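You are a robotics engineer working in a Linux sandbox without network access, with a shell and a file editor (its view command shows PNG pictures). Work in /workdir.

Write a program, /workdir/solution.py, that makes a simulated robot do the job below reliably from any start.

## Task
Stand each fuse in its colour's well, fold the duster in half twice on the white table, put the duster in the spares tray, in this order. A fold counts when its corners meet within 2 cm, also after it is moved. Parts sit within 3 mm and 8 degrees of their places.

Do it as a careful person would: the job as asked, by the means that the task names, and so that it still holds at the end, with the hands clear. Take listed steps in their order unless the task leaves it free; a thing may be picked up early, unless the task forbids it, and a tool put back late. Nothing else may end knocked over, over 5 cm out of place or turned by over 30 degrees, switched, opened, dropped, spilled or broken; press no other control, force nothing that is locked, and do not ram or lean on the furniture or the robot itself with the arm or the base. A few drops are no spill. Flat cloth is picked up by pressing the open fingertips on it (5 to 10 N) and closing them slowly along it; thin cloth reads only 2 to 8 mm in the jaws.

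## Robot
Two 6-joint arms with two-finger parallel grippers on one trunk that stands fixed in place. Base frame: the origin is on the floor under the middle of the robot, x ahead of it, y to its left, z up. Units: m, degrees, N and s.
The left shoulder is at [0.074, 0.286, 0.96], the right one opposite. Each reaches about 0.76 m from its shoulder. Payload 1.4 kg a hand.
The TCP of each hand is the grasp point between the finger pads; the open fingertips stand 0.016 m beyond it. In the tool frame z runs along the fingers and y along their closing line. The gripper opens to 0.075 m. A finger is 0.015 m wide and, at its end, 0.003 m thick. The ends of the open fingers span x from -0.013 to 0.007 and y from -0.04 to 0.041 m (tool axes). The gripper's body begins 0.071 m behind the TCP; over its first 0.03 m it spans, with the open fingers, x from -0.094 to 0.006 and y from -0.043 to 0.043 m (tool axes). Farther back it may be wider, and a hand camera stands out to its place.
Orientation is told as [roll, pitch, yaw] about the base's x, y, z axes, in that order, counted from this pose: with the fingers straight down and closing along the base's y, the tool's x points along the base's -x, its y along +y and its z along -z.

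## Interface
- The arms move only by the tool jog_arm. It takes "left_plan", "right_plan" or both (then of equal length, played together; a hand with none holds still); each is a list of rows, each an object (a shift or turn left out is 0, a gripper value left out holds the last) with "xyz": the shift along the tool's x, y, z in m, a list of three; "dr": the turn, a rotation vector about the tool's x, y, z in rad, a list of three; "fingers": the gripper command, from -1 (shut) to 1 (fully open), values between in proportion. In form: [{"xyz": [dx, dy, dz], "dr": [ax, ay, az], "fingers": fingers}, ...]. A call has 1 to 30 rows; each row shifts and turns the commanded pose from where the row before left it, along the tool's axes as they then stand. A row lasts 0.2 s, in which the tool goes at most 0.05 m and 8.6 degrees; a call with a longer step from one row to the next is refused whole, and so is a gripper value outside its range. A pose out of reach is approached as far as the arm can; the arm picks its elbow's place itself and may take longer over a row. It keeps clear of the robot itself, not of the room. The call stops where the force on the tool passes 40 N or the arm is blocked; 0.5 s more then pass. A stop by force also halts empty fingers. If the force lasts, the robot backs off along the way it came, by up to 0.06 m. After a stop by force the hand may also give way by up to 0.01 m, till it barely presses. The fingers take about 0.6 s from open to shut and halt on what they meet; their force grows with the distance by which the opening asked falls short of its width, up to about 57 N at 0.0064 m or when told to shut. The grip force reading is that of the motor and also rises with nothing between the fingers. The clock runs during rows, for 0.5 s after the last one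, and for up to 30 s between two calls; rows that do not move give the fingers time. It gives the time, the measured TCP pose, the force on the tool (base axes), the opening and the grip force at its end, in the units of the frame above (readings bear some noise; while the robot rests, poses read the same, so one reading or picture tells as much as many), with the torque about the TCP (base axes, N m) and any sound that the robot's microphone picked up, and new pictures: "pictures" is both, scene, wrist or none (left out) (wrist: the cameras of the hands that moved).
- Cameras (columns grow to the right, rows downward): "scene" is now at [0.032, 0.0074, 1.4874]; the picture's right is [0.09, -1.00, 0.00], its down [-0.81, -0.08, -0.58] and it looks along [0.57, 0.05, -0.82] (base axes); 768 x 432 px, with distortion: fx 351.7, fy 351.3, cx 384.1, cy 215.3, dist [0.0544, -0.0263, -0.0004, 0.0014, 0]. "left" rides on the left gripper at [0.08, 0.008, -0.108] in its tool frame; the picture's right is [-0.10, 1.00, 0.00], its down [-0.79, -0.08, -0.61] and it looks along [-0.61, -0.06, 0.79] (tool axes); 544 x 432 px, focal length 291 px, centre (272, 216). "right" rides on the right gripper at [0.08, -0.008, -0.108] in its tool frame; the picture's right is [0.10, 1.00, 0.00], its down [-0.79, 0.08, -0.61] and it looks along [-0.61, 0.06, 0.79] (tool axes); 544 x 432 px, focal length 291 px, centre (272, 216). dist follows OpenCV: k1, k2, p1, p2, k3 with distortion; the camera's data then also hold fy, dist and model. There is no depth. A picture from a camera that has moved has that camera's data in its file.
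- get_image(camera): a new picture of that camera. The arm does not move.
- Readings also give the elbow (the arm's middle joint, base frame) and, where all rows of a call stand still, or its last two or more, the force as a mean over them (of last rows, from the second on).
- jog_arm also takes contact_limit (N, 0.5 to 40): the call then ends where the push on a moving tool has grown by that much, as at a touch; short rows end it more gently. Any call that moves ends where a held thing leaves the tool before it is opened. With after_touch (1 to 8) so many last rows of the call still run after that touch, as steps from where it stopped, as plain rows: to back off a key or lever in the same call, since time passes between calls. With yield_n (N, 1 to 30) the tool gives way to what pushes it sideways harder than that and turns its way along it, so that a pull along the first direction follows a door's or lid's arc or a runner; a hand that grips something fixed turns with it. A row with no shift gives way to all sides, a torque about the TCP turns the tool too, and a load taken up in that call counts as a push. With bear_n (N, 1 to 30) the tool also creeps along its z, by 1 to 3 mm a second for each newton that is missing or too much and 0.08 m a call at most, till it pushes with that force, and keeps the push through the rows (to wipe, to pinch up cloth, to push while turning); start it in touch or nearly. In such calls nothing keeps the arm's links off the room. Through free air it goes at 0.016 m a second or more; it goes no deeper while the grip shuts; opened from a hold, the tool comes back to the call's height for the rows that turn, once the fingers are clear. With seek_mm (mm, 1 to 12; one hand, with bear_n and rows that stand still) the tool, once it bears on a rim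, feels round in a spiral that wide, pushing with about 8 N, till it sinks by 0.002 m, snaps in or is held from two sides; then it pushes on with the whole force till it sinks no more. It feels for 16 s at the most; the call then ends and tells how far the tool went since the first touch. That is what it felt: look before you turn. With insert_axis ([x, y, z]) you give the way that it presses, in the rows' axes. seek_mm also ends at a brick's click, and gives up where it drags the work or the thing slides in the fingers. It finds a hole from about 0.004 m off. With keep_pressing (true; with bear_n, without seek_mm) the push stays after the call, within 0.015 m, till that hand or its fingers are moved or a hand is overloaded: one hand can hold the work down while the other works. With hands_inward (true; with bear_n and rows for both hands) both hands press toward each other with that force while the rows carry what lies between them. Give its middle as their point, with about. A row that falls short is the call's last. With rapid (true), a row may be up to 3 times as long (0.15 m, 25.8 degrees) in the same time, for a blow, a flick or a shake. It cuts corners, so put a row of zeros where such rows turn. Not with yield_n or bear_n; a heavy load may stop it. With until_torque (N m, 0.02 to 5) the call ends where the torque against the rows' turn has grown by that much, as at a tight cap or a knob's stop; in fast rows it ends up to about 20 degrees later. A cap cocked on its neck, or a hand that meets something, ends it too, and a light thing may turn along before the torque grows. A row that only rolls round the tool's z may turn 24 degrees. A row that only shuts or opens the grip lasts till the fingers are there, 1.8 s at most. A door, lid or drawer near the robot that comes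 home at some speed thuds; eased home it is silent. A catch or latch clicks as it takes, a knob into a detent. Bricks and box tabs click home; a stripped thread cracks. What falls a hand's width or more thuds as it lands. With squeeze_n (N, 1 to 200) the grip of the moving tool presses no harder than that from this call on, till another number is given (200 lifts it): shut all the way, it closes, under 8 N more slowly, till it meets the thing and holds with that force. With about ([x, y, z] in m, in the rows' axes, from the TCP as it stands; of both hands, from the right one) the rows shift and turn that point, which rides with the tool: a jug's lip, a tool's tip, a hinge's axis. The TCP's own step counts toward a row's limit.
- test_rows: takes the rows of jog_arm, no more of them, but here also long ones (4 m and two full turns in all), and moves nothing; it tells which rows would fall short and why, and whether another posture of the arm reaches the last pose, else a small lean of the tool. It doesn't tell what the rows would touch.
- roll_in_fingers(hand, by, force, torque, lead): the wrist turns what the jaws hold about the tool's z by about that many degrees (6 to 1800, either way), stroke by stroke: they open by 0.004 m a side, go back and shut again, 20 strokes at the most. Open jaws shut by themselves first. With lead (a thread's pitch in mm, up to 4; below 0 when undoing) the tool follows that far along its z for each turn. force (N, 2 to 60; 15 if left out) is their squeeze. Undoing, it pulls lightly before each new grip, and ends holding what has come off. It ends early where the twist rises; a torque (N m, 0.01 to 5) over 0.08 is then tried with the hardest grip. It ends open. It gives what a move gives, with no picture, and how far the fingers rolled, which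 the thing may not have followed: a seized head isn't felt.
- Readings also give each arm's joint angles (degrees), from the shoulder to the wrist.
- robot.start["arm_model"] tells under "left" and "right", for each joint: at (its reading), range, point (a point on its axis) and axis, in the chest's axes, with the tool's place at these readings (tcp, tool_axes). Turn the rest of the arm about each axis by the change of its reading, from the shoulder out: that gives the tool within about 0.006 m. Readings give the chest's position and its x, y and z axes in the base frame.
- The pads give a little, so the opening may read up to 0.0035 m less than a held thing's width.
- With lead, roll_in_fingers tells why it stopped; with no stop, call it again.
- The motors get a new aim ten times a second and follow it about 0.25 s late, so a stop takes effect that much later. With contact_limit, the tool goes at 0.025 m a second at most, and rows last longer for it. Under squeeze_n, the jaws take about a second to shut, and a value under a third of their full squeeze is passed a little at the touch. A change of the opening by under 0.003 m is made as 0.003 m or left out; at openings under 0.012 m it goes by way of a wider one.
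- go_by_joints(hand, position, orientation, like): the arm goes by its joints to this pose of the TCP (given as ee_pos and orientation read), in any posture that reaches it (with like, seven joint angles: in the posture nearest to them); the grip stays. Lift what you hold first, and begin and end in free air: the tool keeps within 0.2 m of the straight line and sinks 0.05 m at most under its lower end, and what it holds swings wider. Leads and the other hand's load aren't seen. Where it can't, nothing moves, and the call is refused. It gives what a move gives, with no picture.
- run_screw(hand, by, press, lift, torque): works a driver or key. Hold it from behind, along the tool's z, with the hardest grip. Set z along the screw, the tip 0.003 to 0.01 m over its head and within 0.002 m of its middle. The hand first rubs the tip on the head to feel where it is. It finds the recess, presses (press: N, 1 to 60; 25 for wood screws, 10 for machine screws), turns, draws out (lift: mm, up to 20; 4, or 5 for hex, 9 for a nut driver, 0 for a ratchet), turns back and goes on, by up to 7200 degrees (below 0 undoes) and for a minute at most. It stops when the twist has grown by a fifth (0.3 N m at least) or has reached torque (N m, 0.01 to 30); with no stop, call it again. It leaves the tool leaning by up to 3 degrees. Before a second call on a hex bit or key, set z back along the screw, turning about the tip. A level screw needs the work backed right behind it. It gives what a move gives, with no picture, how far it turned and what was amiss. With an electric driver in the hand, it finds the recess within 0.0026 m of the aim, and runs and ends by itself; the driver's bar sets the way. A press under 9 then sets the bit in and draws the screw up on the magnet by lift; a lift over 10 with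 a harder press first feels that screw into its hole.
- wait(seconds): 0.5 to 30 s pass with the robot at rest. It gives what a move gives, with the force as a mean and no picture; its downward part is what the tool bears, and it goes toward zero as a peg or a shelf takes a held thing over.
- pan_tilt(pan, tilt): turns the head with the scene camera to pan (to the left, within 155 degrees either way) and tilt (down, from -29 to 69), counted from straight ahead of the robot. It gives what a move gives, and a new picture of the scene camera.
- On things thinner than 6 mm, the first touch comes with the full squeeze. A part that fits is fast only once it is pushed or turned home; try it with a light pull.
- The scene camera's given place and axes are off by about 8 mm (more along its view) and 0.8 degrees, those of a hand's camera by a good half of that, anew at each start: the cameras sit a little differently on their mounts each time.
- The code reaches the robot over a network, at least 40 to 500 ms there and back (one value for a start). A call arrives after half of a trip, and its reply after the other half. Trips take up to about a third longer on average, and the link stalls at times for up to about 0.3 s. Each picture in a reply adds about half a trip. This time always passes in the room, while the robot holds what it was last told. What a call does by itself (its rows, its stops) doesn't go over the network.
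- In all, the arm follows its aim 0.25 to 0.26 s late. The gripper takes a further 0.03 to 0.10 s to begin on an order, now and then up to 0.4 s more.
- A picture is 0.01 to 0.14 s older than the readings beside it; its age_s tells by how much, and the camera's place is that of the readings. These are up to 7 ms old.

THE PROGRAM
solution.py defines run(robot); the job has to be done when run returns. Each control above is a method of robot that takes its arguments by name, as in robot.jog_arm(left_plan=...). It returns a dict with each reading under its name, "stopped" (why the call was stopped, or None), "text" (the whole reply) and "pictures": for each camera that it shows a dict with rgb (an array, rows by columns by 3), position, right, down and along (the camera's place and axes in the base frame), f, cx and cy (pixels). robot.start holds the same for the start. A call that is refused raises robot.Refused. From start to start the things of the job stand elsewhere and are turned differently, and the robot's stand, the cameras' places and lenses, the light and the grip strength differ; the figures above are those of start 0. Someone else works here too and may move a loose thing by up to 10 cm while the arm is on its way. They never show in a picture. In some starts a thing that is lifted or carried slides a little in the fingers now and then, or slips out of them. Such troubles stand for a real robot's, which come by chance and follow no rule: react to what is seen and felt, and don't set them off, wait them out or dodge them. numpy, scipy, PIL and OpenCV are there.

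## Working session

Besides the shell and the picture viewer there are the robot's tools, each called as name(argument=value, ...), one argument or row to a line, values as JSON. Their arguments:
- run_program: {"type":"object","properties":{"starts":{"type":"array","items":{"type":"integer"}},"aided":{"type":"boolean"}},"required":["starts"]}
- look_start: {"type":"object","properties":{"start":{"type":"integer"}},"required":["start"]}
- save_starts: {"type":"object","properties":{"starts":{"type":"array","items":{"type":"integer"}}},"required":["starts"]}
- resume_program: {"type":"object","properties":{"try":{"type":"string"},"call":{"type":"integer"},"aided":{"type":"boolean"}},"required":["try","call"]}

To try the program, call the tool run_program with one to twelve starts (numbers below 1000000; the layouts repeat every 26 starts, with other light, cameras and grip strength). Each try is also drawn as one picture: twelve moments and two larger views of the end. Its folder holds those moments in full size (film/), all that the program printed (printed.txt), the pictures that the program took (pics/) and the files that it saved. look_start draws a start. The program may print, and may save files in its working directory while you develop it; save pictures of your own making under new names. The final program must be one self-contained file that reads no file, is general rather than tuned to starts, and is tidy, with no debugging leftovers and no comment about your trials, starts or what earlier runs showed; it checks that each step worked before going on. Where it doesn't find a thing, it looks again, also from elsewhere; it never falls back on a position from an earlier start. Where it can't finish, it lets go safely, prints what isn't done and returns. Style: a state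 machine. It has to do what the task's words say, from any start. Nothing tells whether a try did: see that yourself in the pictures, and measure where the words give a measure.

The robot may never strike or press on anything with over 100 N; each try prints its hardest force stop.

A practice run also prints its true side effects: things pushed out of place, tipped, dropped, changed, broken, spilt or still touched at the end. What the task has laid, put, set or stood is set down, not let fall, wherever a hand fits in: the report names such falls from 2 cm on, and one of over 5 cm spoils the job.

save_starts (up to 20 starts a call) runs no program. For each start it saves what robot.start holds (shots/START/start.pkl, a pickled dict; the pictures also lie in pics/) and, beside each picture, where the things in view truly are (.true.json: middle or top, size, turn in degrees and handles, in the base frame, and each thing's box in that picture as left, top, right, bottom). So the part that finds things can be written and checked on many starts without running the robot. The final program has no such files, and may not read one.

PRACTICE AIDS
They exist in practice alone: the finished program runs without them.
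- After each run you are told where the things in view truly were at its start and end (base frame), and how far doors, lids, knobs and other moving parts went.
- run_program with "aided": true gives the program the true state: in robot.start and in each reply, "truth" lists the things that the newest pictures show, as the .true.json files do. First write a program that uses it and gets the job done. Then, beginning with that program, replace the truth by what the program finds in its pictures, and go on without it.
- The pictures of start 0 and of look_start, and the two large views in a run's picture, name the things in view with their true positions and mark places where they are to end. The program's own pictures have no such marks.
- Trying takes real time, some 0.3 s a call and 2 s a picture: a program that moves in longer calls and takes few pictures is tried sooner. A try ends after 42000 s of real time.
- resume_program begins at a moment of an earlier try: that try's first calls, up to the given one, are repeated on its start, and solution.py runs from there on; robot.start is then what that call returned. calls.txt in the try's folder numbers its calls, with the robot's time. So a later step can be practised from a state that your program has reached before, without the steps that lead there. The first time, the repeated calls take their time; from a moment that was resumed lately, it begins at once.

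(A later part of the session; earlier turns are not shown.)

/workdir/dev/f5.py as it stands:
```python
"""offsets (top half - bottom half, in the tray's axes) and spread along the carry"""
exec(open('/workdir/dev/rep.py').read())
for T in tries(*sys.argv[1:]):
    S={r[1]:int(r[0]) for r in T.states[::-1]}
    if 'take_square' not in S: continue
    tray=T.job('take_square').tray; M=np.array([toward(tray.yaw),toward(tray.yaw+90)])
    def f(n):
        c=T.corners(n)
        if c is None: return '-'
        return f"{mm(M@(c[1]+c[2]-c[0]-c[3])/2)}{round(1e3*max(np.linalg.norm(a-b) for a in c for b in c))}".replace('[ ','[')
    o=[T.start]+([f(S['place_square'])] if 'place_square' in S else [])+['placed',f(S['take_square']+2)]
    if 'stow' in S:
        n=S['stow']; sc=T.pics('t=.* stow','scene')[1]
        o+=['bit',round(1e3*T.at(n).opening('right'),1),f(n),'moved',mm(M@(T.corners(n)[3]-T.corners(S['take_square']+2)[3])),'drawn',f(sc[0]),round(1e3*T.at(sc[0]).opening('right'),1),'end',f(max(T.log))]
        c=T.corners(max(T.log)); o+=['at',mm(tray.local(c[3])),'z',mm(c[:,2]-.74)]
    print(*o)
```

```bash
cd /workdir && python dev/f6.py 065; python dev/f5.py 065 | sed 's/moved [^]]*\]//'; for d in runs/065_start*; do echo ${d##*start} grasps $(grep -c 'grasp_fuse' $d/trace.txt) inserts $(grep -c 'insert_fuse' $d/trace.txt) search $(grep -c 'search_fuses' $d/trace.txt) sought $(grep sought $d/trace.txt | sed 's/.*sought \[\S* \S* \([-0-9]*\).*/\1/'); done
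```

```text
477 shift (20 -6) seen 24 jaw 2.6 inset (37 20) tip (19 -20) slid (-7 6) fin (-4 28) spread 32 z (7) yaw 10 size (187 196)
491 shift (17 -8) seen 19 jaw 2.4 inset (45 21) tip (7 -98) slid (0 0) fin (-36 -33) spread 82 z (3) yaw 14 size (194 196)
492 shift (22 -6) seen 21 jaw 2.4 inset (36 -2) tip (23 -20) slid (0 -1) fin (-3 6) spread 12 z (6) yaw 10 size (192 194)
493 shift (21 -8) seen 21 jaw 2.5 inset (32 20) tip (26 -33) slid (-7 -3) fin (-5 22) spread 25 z (9) yaw 24 size (190 196)
523 shift (15 -10) seen 22 jaw 2.3 inset (37 5) tip (29 -26) slid (-9 -1) fin (-6 -6) spread 22 z (8) yaw 32 size (197 186)
477 [-5 27]32 placed [-4 28]32 bit 10.4 [-4 28]32  drawn [0 26]30 10.4 end [0 28]31 at [83 68] z [6 5 8 5]
491 [-32 -37]82 placed [-44 -29]84 bit 3.6 [-46 -28]85  drawn [-85  -5]120 3.6 end [-86 -10]120 at [135 128] z [7 5 7 5]
492 [-3  6]12 placed [-3  6]12 bit 4.1 [-3  7]13  drawn [-3  3]7 4.1 end [-3  4]8 at [93 89] z [6 7 9 5]
493 [-11  20]25 placed [-6 22]26 bit 6.2 [-6 23]27  drawn [-5 25]27 6.2 end [-6 27]29 at [88 72] z [6 5 6 5]
523 [-2 -8]22 placed [-9 -7]23 bit 6.2 [-10  -7]24  drawn [-12 -11]31 5.9 end [-15 -10]27 at [63 72] z [ 5  5 10  5]
477 grasps 5 inserts 11 search 0 sought 15 14 14 13 15 14
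483 grasps 5 inserts 16 search 0 sought 16 16 0 15 15 15 15 15 15 15 16 16 16
489 grasps 3 inserts 14 search 1 sought 12 16 16 16 16 16 15 15 15 15 15 15 15
491 grasps 5 inserts 11 search 5 sought 14 13 0 11 13 14 15
492 grasps 5 inserts 8 search 0 sought 14 14 -1 14
493 grasps 5 inserts 5 search 0 sought
495 grasps 1 inserts 6 search 0 sought 15 15 15 15 15 15
498 grasps 7 inserts 5 search 15 sought 17
500 grasps 7 inserts 4 search 15 sought
523 grasps 9 inserts 7 search 4 sought 16 16
528 grasps 10 inserts 13 search 4 sought 0 15 15 15 15 15 15 15 15 15
532 grasps 12 inserts 4 search 15 sought 0 0
```

```bash
cd /workdir && sed -n '/insert_fuse/,$p' runs/065_start495/trace.txt | grep -v 'pic\|^#' | cut -c1-250 | head -44
```

```text
   arrive {right: [-0.261 0.1324 -0.282]} ([0 -0.2 -0.2])
  lowered [-0.8567 0.2963 14.9804] (-0.9, 0.7, 9.4)
  #41 ! the right tool went since the first touch: [-0.0012, 0.0007, 0.0001]
  sought [-1.0875 0.6847 15.3862] (-1.9, -0.7, 5) [-1.7295 1.1058]
in hand 0.6934 [0.0006 -0.0004 -0.0001] [0.1265 0.0385 0.0005]
in hand 0.614 [0.0002 0.0003 -0.0001] [0.0865 0.1204 0.0008]
tray moved 0.00149
   arrive {right: [-1.2195 4.6552 -1.265]} ([-1.2 -0.2 0.3])
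   arrive {right: [-0.9625 3.4531 -3.1683]} ([-0.8 -0.3 0.6])
   arrive {right: [-0.3658 3.5415 -2.8877]} ([-0.6 -0.3 0.6])
   arrive {right: [-0.4619 3.0442 -3.2977]} ([-0.7 -0.4 0.3])
  lowered [-0.5197 3.3572 14.8098] (-0.2, 0.7, 10.8)
  #51 ! the right tool went since the first touch: [-0.0013, 0.001, 0.0001]
  sought [-0.9387 4.6158 15.2568] (0.1, -1.7, 7.2) [-1.4103 0.2534]
in hand 0.6579 [-0.0001 -0.0001 -0.0001] [0.1558 0.094 0.0007]
in hand 0.6332 [0.0002 -0.0001 -0.0001] [0.1064 0.1375 0.0012]
tray moved 0.001135
   arrive {right: [-3.8343 4.7777 -4.4002]} ([-1.4 -0.7 0.2])
   arrive {right: [-3.4487 2.6635 -4.3904]} ([-0.7 -1 0.2])
   arrive {right: [-3.0769 2.9669 -5.5224]} ([-0.8 -0.6 0.2])
   arrive {right: [-2.5648 3.4574 -5.8511]} ([-0.8 -0.8 0])
  lowered [-2.8513 3.9422 15.118] (-0.7, 0.3, 13)
  #61 ! the right tool went since the first touch: [-0.0013, 0.0008, 0.0]
  sought [-3.1563 4.8599 15.6536] (-1.3, -1.5, 7.1) [-1.2167 0.459]
in hand 0.7114 [-0.0005 0 -0] [0.0905 0.0126 -0.0002]
in hand 0.6704 [0 0.0001 -0] [0.0754 -0.007 -0.0004]
tray moved 0.000626
   arrive {right: [-1.5166 4.7638 -4.3255]} ([-1.2 -0.2 -0.1])
   arrive {right: [-2.4414 4.4698 -5.5801]} ([-0.8 -0.7 0])
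   arrive {right: [-1.931 3.7618 -5.7059]} ([-0.8 -0.8 0])
   arrive {right: [-0.4051 3.94 -4.0029]} ([-0.8 -0.4 0])
  lowered [-0.828 4.8982 15.027] (0.1, -0.4, 12.5)
  #71 ! the right tool went since the first touch: [-0.0012, 0.0009, 0.0001]
  sought [-1.267 5.6115 15.5187] (-0.9, -1.6, 5.7) [-1.3016 0.3091]
in hand 0.7183 [0.0004 -0.0004 -0] [0.0461 0.1321 0.0017]
in hand 0.6705 [-0.0004 0.0001 -0.0001] [0.0862 -0.0043 -0.0006]
tray moved 0.000251
   arrive {right: [-1.1472 4.6515 -4.9587]} ([-1.1 -0.8 0.3])
   arrive {right: [-1.1894 2.7565 -6.2439]} ([-0.8 -0.6 0.5])
   arrive {right: [-2.8892 3.1782 -5.842]} ([-0.8 -0.8 0.5])
   arrive {right: [-2.7042 3.3719 -5.5543]} ([-0.5 -0.8 0.6])
  lowered [-3.0404 3.6567 14.985] (-0.1, 0.5, 14.2)
  #81 ! the right tool went since the first touch: [-0.0013, 0.0008, -0.0001]
  sought [-3.3653 4.9144 15.7348] (-0.8, -1.3, 6.8) [-1.075 0.384]
```

```bash
cd /workdir && sed -n '/^fuse green/,/^fuse red/p' runs/064_start451/trace.txt | grep 'arrive\|lowered' | cut -c1-80 | paste - - | head -24
```

```text
   arrive {right: [-1.6292 -1.1995 -2.7731]} ([0.6 -0.3 0])	   arrive {right: [-2.3542 0.5834 -3.1089]} ([0 -0.2 -0.1])
   arrive {right: [-2.0549 0.8896 -1.8202]} ([-0.1 -0.4 -0.1])	   arrive {right: [-3.02 0.5818 -1.7603]} ([-0.3 -0.1 0.3])
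   arrive {right: [-2.0232 1.9458 -2.4665]} ([-0.2 -0.2 0.2])	   arrive {right: [-1.2088 0.4822 -1.4686]} ([-0 -0.2 0])
   arrive {right: [-1.3132 1.262 -2.2485]} ([0 -0.4 0.2])	  lowered [-1.3988 1.0167 14.853] (0.2, -0.5, 13.8)
   arrive {right: [-0.9124 3.2309 0.9367]} ([-0.2 0.1 0.1])	   arrive {right: [-2.0214 1.6647 -0.6136]} ([-0.2 0 0.4])
   arrive {right: [-2.3078 2.434 -1.9617]} ([-0.2 -0.4 0.1])	   arrive {right: [-1.9242 2.3428 -3.4578]} ([-0.2 -0.4 0.2])
  lowered [-2.402 2.0098 14.539] (0.1, -1.2, 15.1)	   arrive {right: [2.412 3.0915 -0.4115]} ([-0.1 0.1 0.3])
   arrive {right: [-2.5553 2.6275 -2.2593]} ([-0 -0.3 0.3])	   arrive {right: [-3.7487 2.2279 -2.9235]} ([-0.1 -0.4 0.2])
   arrive {right: [-2.365 2.0509 -3.3633]} ([-0.2 -0.2 0.1])	  lowered [-3.6607 2.2886 14.8653] (-0.2, -1.1, 13.4)
   arrive {right: [1.3963 2.0884 1.7392]} ([-0.4 0.7 0.2])	   arrive {right: [-2.8693 2.3164 -1.6668]} ([-0.2 -0.2 0.1])
   arrive {right: [-1.0825 3.3217 -0.6193]} ([-0.2 -0.2 0.4])	   arrive {right: [-1.5724 3.4051 -0.418]} ([-0.2 -0.1 0.1])
  lowered [-2.1677 3.4999 15.0326] (-0.1, -1.2, 14.1)	   arrive {right: [1.5223 2.9848 1.6445]} ([-0.3 0.4 0.1])
   arrive {right: [1.2224 2.3037 0.4906]} ([-0.3 0.1 0.2])	   arrive {right: [-1.371 2.0761 -2.2122]} ([-0.3 -0.2 0.1])
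   arrive {right: [0.024 1.5208 -1.336]} ([-0.3 -0.3 0.3])	  lowered [0.4109 0.8711 -1.9617] (-0.3, 0.2, 2.6)
   arrive {right: [-2.184 -2.673 -1.2895]} ([0.1 -0.1 -0.2])	   arrive {right: [-3.2091 -1.3471 -1.4104]} ([0.6 -0.4 -0.2])
   arrive {right: [-3.7325 -1.0422 -2.8184]} ([0.2 -0.6 -0.2])	   arrive {right: [-1.0494 -0.186 -3.2592]} ([-0.1 -0.5 0.1])
   arrive {right: [-2.4438 0.5716 -1.2524]} ([0 -0.3 0])	   arrive {right: [-2.4536 1.2674 -1.7496]} ([-0.2 -0.3 0])
   arrive {right: [-2.7549 0.397 -4.2134]} ([-0.2 -0.5 0])	  lowered [-2.625 0.641 14.129] (-0.4, -0.4, 11.3)
   arrive {right: [0.5279 0.2114 1.2036]} ([-0.2 0.2 -0.2])	   arrive {right: [-0.0168 1.8751 -0.3849]} ([-0.2 0.4 0])
   arrive {right: [0.6979 0.5016 -2.5437]} ([-0.2 -0.1 -0.1])	   arrive {right: [-0.7991 0.5903 -2.8981]} ([-0.2 -0.2 0])
  lowered [0.539 0.0791 -2.9589] (-1.4, -0.4, 1.9)	
```

```bash
cd /workdir && grep 'white\|lowered\|sought\|pushed\|in hand\|search_f' runs/065_start491/trace.txt | grep -v '^survey' | cut -c1-130 | sed -n '1,200p' | awk '/^fuse white/{p=1} p' | head -22; echo; grep 'fuses (.\|stand at\|regrasped\|stood\|^fuse \|grasped' runs/065_start532/trace.txt | cut -c1-150 | tail -32; echo;  grep 'fuses (.\|stand at\|regrasped\|stood\|^fuse \|grasped' runs/065_start500/trace.txt | grep -v '()' | cut -c1-150 | tail -12
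```

```text
fuse white [0.4267 -0.3059 0.7608] moved 0.00278
in hand 0.4191 [-0.0005 -0.0001 0.0055] [-0.0367 8.6035 -0.0007]
in hand 0.386 [-0.0009 -0.0002 0] [-0.0206 -0.079 0.0028]
  lowered [-3.0068 1.6281 10.2844] (-0.7, 0, 6.5)
  sought [-2.4408 2.1461 11.6371] (-1.5, -1.4, 6.5) [-2.918 0.2278]
  pushed [-2.5108 1.5644 8.4241] (-4.1, 0.3, 16.5)
in hand 0.4154 [-0.0039 0 0.0086] [-0.0681 -0.3082 0.0092]
in hand 0.3849 [-0.0008 -0.0003 -0] [-0.0231 -0.0338 0.003]
in hand 0.4378 [0.0002 0.0001 0] [-0.0394 -0.0791 0.0051]
  lowered [-0.179 2.8814 3.1766] (-1.1, 0.1, 2)
  pushed [-0.2023 2.8853 2.2846] (-0.3, 0.5, 9.7)
#157 t=353 search_fuses
seated? white white 0.01747 0.001399
seated? white white 0.03727 0.0008115
seated? white white 0 0
in hand 0.6253 [-0.0014 -0 -0.0001] [0.0764 0.2615 0.0003]
  lowered [-0.552 0.4603 13.7736] (1.2, 0.1, 10.1)
  sought [-0.0848 0.8485 13.7351] (-2.3, -0.8, 7.8) [1.9819 1.0335]
in hand 0.6284 [-0.0005 -0.0004 -0.0001] [0.0794 0.1946 0.0002]
in hand 0.5987 [0.0007 0.0002 -0.0001] [0.0381 0.1622 0.0003]
in hand 0.6216 [-0.0008 0.0002 -0.0001] [0.0315 0.219 0.0005]
  lowered [-4.3438 1.8731 14.4126] (1.5, -0.4, 10.4)

  fuses ()
  fuses ()
  fuses ()
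  fuses ()
  fuses ()
  fuses ()
  fuses ()
  fuses ((0.5279, white, True, [0.4937 -0.3651 0.7526]), (0.5258, white, True, [0.4936 -0.365 0.7526]))
fuse white [0.4937 -0.3651 0.7526] moved 0.004239
  fuses ((0.5078, red, True, [0.3292 -0.1244 0.7526]))
  fuses ()
  fuses ()
  fuses ()
  fuses ()
  fuses ()
  fuses ((0.5986, white, True, [0.4925 -0.3647 0.7526]))
  fuses ((0.4815, red, True, [0.3258 -0.1224 0.7526]))
fuse red [0.3258 -0.1224 0.7526] moved 0.003978
grasped [-0.0352 -0.0024 0.0076] 0.0209
  stand at (0.04686, 0.2953) -50
  regrasped 0.0209 [0.566 -0.54 0.9531] 
  stood [0.2786 -0.0485 1.1521] 
  fuses ((0.5223, white, True, [0.4929 -0.3634 0.7526]))
fuse white [0.4929 -0.3634 0.7526] moved 0.00132
  fuses ()
  fuses ()
  fuses ()
  fuses ()
  fuses ((0.4072, white, False, [0.3701 0.0114 0.7706]))
fuse red [0.3775 0.028 0.7706] moved 0.004697
grasped [-0.0066 -0.0004 -0.0179] 0.0209
  fuses ()

  fuses ((0.5117, yellow, True, [0.26 -0.1842 0.7538]))
  fuses ((0.4183, green, True, [0.2569 -0.2932 0.7538]))
fuse green [0.2569 -0.2932 0.7538] moved 0.0008775
grasped [-0.0334 -0.0027 0.0064] 0.0213
  stand at (0.007395, 0.2935) -50
  regrasped 0.0208 [-0.8597 -1.2723 -1.2144] 
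  stood [0.5087 1.374 3.8354] 
  fuses ((0.4437, yellow, True, [0.2661 -0.1837 0.7538]))
fuse green [0.3397 -0.0629 0.7718] moved 0.003528
grasped [-0.0048 0.0001 -0.0185] 0.0213
  fuses ((0.4588, yellow, True, [0.2654 -0.1852 0.7538]))
  fuses ((0.4597, yellow, True, [0.2656 -0.1856 0.7538]))
```

```bash
cd /workdir && ls src dev && cat src/c_rig.py
```

```text
dev:
at.py
balls.py
base0.py
blk.py
build.py
cal1.py
cal2.py
cal3.py
cal4.py
calls.py
chain.py
cmp.sh
e1.py
e2.py
e3.py
e4.py
e5.py
ed.py
f1.py
f2.sh
f3.sh
f4.py
f5.py
f6.py
g1.py
g2.py
g3.py
grid.py
last2.sh
lib.py
mk.sh
mock.py
mos.py
off.py
plan2.py
rep.py
show.sh
sum.py
t1.py
t2.py
t3.py
t4.py
t5.py
t6.py
t7.py
t8.py
t_held.py
trays.pkl
two.sh
w1.py
w2.py
w3.py
wrap.py
x0.py
x1.py
x10.py
x2.py
x3.py
x4.py
x5.py
x6.py
x7.py
x8.py
x9.py
y0.py
y1.py
y2.py
y3.py
y4.py
ytr.py

src:
a_geom.py
b_vision.py
c_rig.py
d_cloth_vision.py
e_job.py
f_cloth_job.py
z_main.py
# ------------------------------------------------------------------------------------ the robot

class ArmModel:
    """Where a hand and its camera truly are, given what the motors read.

    The errors are the six joints' offsets, and the camera's shift and turn on its mount."""
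    SPREAD = np.array([0.012] * 3 + [0.03, 0.03, 0.035] + [0.004] * 3 + [0.006] * 3)
    SAG = np.array([0, 0.018, 0.022, 0.03, 0, 0])     # rad per kg m of load on a joint

    def __init__(self, hand, errors=np.zeros(12)):
        self.hand, self.errors = hand, errors

    def levers(self, position, axes):
        """What each joint's turn does to the tool, and how far each joint sags."""
        _, joints, points = posture(self.hand, position, axes)
        masses = ((0.9, points[2], 2), (0.7, points[3], 3), (0.9, points[4] + 0.06 * axes[:, 2], 6))
        load = sum(mass * (np.cross(place - points, -UP) * joints).sum(1) * (np.arange(6) < after)
                   for mass, place, after in masses)
        return np.cross(joints, position - points), joints, self.SAG * load

    def correction(self, levers):
        shifts, turns, sag = levers
        return (self.errors[:6] + sag) @ shifts, (self.errors[:6] + sag) @ turns

    def true_pose(self, position, axes):
        shift, rotation = self.correction(self.levers(position, axes))
        return position + shift, turn(rotation) @ axes

    def reading_for(self, position, axes):
        reading = position, axes
        for _ in range(2):
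            shift, rotation = self.correction(self.levers(*reading))
            reading = position - shift, turn(-rotation) @ axes
        return reading

    def mounted(self, view, axes):
        return view.moved(axes @ self.errors[6:9], axes @ self.errors[9:])

    def true_view(self, view, position, axes, levers=None):
        levers = self.levers(position, axes) if levers is None else levers
        return self.mounted(view, axes).moved(*self.correction(levers), position)


def calibrate(shots, tips, scene, tray):
    """Fit both arms' errors, the scene camera's and the tray's place to views of the rings.

    shots: (hand, view, TCP as read, axes as read, rings); tips: for each hand, one of its shots
    with the pixels of its open fingertips; scene: (view, rings). Gives the arms' models, the
    scene camera's errors, the tray, and the misfit that is left in the worst view, in pixels."""
    spread = np.concatenate([ArmModel.SPREAD, ArmModel.SPREAD, [0.008] * 3, [0.012] * 3,
                             [0.1, 0.1, 0.1, 10]])
    levers = [ArmModel(hand).levers(position, axes) for hand, _, position, axes, _ in shots]

    def unpack(x):
        return ({'left': ArmModel('left', x[:12]), 'right': ArmModel('right', x[12:24])}, x[24:30],
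                Tray(tray.origin + x[30:33], tray.yaw + x[33], tray.order))

    def misfits(x):
        models, head, placed = unpack(x)
        parts = [ring_misfit(models[hand].true_view(view, position, axes, lever), rings, placed)
                 for (hand, view, position, axes, rings), lever in zip(shots, levers)]
        parts.append(ring_misfit(scene[0].moved(head[:3], head[3:]), scene[1], placed))
        for hand, (view, position, axes, pixels) in tips.items():
            seen = models[hand].mounted(view, axes).project(position + OPEN_APEXES @ axes.T)
            parts.append(3 * (seen - pixels).ravel())
        return parts

    x = np.zeros(len(spread))
    for scale, rounds in ((100, 3), (8, 2), (1.5, 4)):
        x = robust_fit(lambda x: np.concatenate([*misfits(x), x / spread]), x, spread, scale, rounds)
    return *unpack(x), max(np.abs(part).mean() for part in misfits(x)[:len(shots)])


class Rig:
    """The robot, moved and read in the calibrated frame.

    Friction holds each joint back from its command by up to its play. The rig keeps count of this
    slack and takes it up wherever a joint has to turn round."""
    PLAY = np.radians([0.2, 0.75, 0.58, 0.6, 0.35, 0.35])

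    def __init__(self, robot):
        self.robot, self.reply = robot, robot.start
        self.models = {hand: ArmModel(hand) for hand in HANDS}
        self.head_errors = np.zeros(6)
        self.aim = {hand: (self.reading(hand), np.zeros(6)) for hand in HANDS}

    def reading(self, hand):
        return np.array(self.reply[hand + '_ee_pos']), axes_of(*self.reply[hand + '_orientation'])

    def pose(self, hand):
        return self.models[hand].true_pose(*self.reading(hand))

    def fingertips(self, hand):
        position, axes = self.pose(hand)
        return position + axes @ FINGERTIPS

    def opening(self, hand):
        return self.reply[hand + '_grip_width']

    def picture(self, camera):
        """A new picture, with the camera's place as the robot tells it."""
        reply = self.robot.get_image(camera=camera)
        self.reply = {**self.reply, **reply}
        return View(reply['pictures'][camera])

    def look(self, camera):
        view = self.picture(camera)
        if camera == 'scene':
            return view.moved(self.head_errors[:3], self.head_errors[3:])
        return self.models[camera].true_view(view, *self.reading(camera))

    def jog(self, plans, **options):
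        """Play rows; tells whether all of them ran."""
        for first in range(0, len(next(iter(plans.values()))), 30):
            rows = {hand + '_plan': plan[first:first + 30] for hand, plan in plans.items()}
            self.reply = self.robot.jog_arm(**rows, **options)
            cut = bool(self.reply['stopped']) or 'out of reach' in self.reply['text']
            if cut or 'bear_n' in options:
                self.aim.update({hand: (self.reading(hand), np.zeros(6)) for hand in plans})
            if cut:
                return False
        return True

    def rows(self, hand, poses):
        """The rows that lead a hand through poses (as read), from the first of them on."""
        angles = np.radians([posture(hand, *pose)[0] for pose in poses])
        aim, slack = self.aim[hand]
        slack = np.clip(slack + np.radians(posture(hand, *aim)[0]) - angles[0], -self.PLAY, self.PLAY)
        rows, sent = [], None
        for pose, change in zip(poses, np.diff(angles, axis=0, prepend=angles[:1])):
            slack = np.clip(slack + np.clip(8 * change, -self.PLAY, self.PLAY), -self.PLAY, self.PLAY)
            command = jointed(hand, *pose, slack)
            if sent:
                rows.append({'xyz': ((command[0] - sent[0]) @ sent[1]).tolist(),
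                             'dr': (turn_between(sent[1], command[1]) @ sent[1]).tolist()})
            sent = command
        self.aim[hand] = poses[-1], slack
        return rows

    def move(self, routes, step=0.034, opening=None, onward=False, **options):
        """Lead hands through poses, leg by leg together; tells whether they got through.

        A move starts from where a hand is, which takes out what it missed by; or, onward, from
        where it was last sent, which keeps the pull or push that it has. The jaws take on an
        opening at the start, or one for each leg."""
        paths = {hand: [self.aim[hand][0] if onward else self.reading(hand)] for hand in routes}
        first_rows = [0]
        for leg in zip(*routes.values()):
            ways = {}
            for hand, pose in zip(routes, leg):
                start, goal = paths[hand][-1], self.models[hand].reading_for(*pose)
                ways[hand] = start, goal[0] - start[0], turn_between(start[1], goal[1])
            count = 1 + int(max(max(np.linalg.norm(shift) / step, np.linalg.norm(rotation) / 0.11)
                                for _, shift, rotation in ways.values()))
            first_rows.append(first_rows[-1] + count)
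            for hand, (start, shift, rotation) in ways.items():
                paths[hand] += [(start[0] + share * shift, turn(share * rotation) @ start[1])
                                for share in np.arange(1, count + 1) / count]
        plans = {hand: self.rows(hand, path) for hand, path in paths.items()}
        if opening is not None:
            for plan in plans.values():
                for row, width in zip(first_rows, np.atleast_1d(opening)):
                    plan[row]['fingers'] = fingers(width)
        return self.jog(plans, **options)

    def shift(self, hand, by, **options):
        position, axes = self.pose(hand)
        return self.move({hand: [(position + by, axes)]}, **options)

    def arrive(self, goals, within=0.002, passes=3):
        """Lower hands onto poses; tells whether they are now that near.

        Every joint comes from the side that it would go on from, so that a hand stays true
        further down. A hand that misses comes again, with the miss taken off."""
        for _ in range(passes):
            routes = {}
            for hand, goal in goals.items():
                shifts, turns, _ = self.models[hand].levers(*goal)
                rates = np.linalg.solve(np.hstack([shifts, turns]).T, [*-UP, 0, 0, 0])
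                routes[hand] = [jointed(hand, *goal, np.where(rates < -0.1, 2, -2) * self.PLAY), goal]
            if not self.move(routes, step=0.006):
                return False
            misses = {hand: self.pose(hand)[0] - goal[0] for hand, goal in goals.items()}
            note('   arrive', {hand: 1e3 * miss for hand, miss in misses.items()},
                 [np.degrees(turn_between(self.pose(h)[1], goals[h][1])).round(1) for h in goals])
            goals = {hand: goal for hand, goal in goals.items()
                     if np.linalg.norm(misses[hand] * [1, 1, 0.4]) > within
                     or np.linalg.norm(turn_between(self.pose(hand)[1], goal[1])) > 0.02}
            if not goals:
                return True
        return False

    def route(self, hand, position, axes, level):
        """Poses that lead up to a level, across, and down to a pose, all within reach."""
        start, first = self.pose(hand)
        rotation = turn_between(first, axes)
        count = 1 + int(max(gap(start, position) / 0.06, np.linalg.norm(rotation) / 0.3))
        way = []
        for share in np.linspace(0, 1, count + 1):
            point = start + share * (position - start)
            way.append(within_reach(hand, at_level(point, max(point[2], level)),
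                                    turn(share * rotation) @ first))
        if start[2] > level - 0.01:
            way.pop(0)
        if position[2] >= level:
            way.pop()
        return way + [(position, axes)]

    def travel(self, goals, level, **options):
        """Take hands to poses through free air, no lower on the way than a level."""
        routes = {hand: self.route(hand, *goal, level) for hand, goal in goals.items()}
        legs = max(len(route) for route in routes.values())
        return self.move({hand: route + route[-1:] * (legs - len(route))
                          for hand, route in routes.items()}, **options)

    def press(self, spots, force):
        """Press fingertips on spots (point, axes); gives how much higher they rest, or None."""
        above = {hand: tips_at(point + 0.016 * UP, axes) for hand, (point, axes) in spots.items()}
        self.move({hand: [pose] for hand, pose in above.items()}, step=0.02)
        self.arrive(above, passes=2)
        if any(np.linalg.norm((self.pose(hand)[0] - above[hand][0]) * [1, 1, 0.5]) > 0.01
               for hand in spots):
            return None
        rises = dict.fromkeys(spots, 0.0)
        for _ in range(3):
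            self.move({hand: [pressing(hand, point + rises[hand] * UP, axes, force)]
                       for hand, (point, axes) in spots.items()}, step=0.006, onward=True)
            before, rises = rises, {hand: self.fingertips(hand)[2] - spots[hand][0][2] for hand in spots}
            note('   pressed', {h: (np.round(1e3 * (self.fingertips(h) - spots[h][0]), 1),
                                    self.reply[h + '_wrist_force'][2]) for h in spots})
            if all(abs(rises[hand] - before[hand]) < 0.003 for hand in spots):
                break
        return rises

    def grip(self, hands, opening, **options):
        self.jog({hand: [{'fingers': fingers(opening)}] for hand in hands}, **options)


def jointed(hand, position, axes, changes):
    """A pose after small changes (rad) of the joints."""
    _, joints, points = posture(hand, position, axes)
    return position + changes @ np.cross(joints, position - points), turn(changes @ joints) @ axes


def pressing(hand, point, axes, force):
    """The pose to ask for, so that the soft joints press the fingertips straight down on a point."""
    position, _ = tips_at(point, axes)
    _, joints, points = posture(hand, position, axes)
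    torques = np.cross(joints, point - points) @ (-force * UP)
    return jointed(hand, position, axes, torques / JOINT_STIFFNESS)


def fingers(opening):
    return float(np.clip(2 * opening / FULL_OPENING - 1, -1, 1))


def within_reach(hand, position, axes):
    """This pose, or else the nearest one within reach that is leaned outward or lies higher."""
    side = np.cross(unit(flat(position - ARM_BASE[hand])), UP)
    options = sorted(itertools.product(range(0, 61, 4), (0, 0.02, 0.04, 0.06, 0.08)),
                     key=lambda option: option[0] + 300 * option[1])
    for lean, rise in options:
        pose = position + rise * UP, turn(np.radians(lean) * side) @ axes
        if reachable(hand, *pose, elbow=30):
            return pose
    return position, axes


def viewpoint(hand, target, axes, distance, lowest, slant=17):
    """A pose, near these axes, whose camera sees a target at a slant (degrees) to the fingers."""
    sight = CAMERA_IN_TOOL + distance * toward(90 + slant)[[0, 2, 1]]
    side = np.cross(unit(flat(target - ARM_BASE[hand])), UP)
    for lean in sorted(range(-12, 70, 3), key=abs):
        leaned = turn(np.radians(lean) * side) @ axes
        position = target - leaned @ sight
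        position[2] = max(position[2], lowest)
        if reachable(hand, position, leaned):
            return position, leaned
    return None
```

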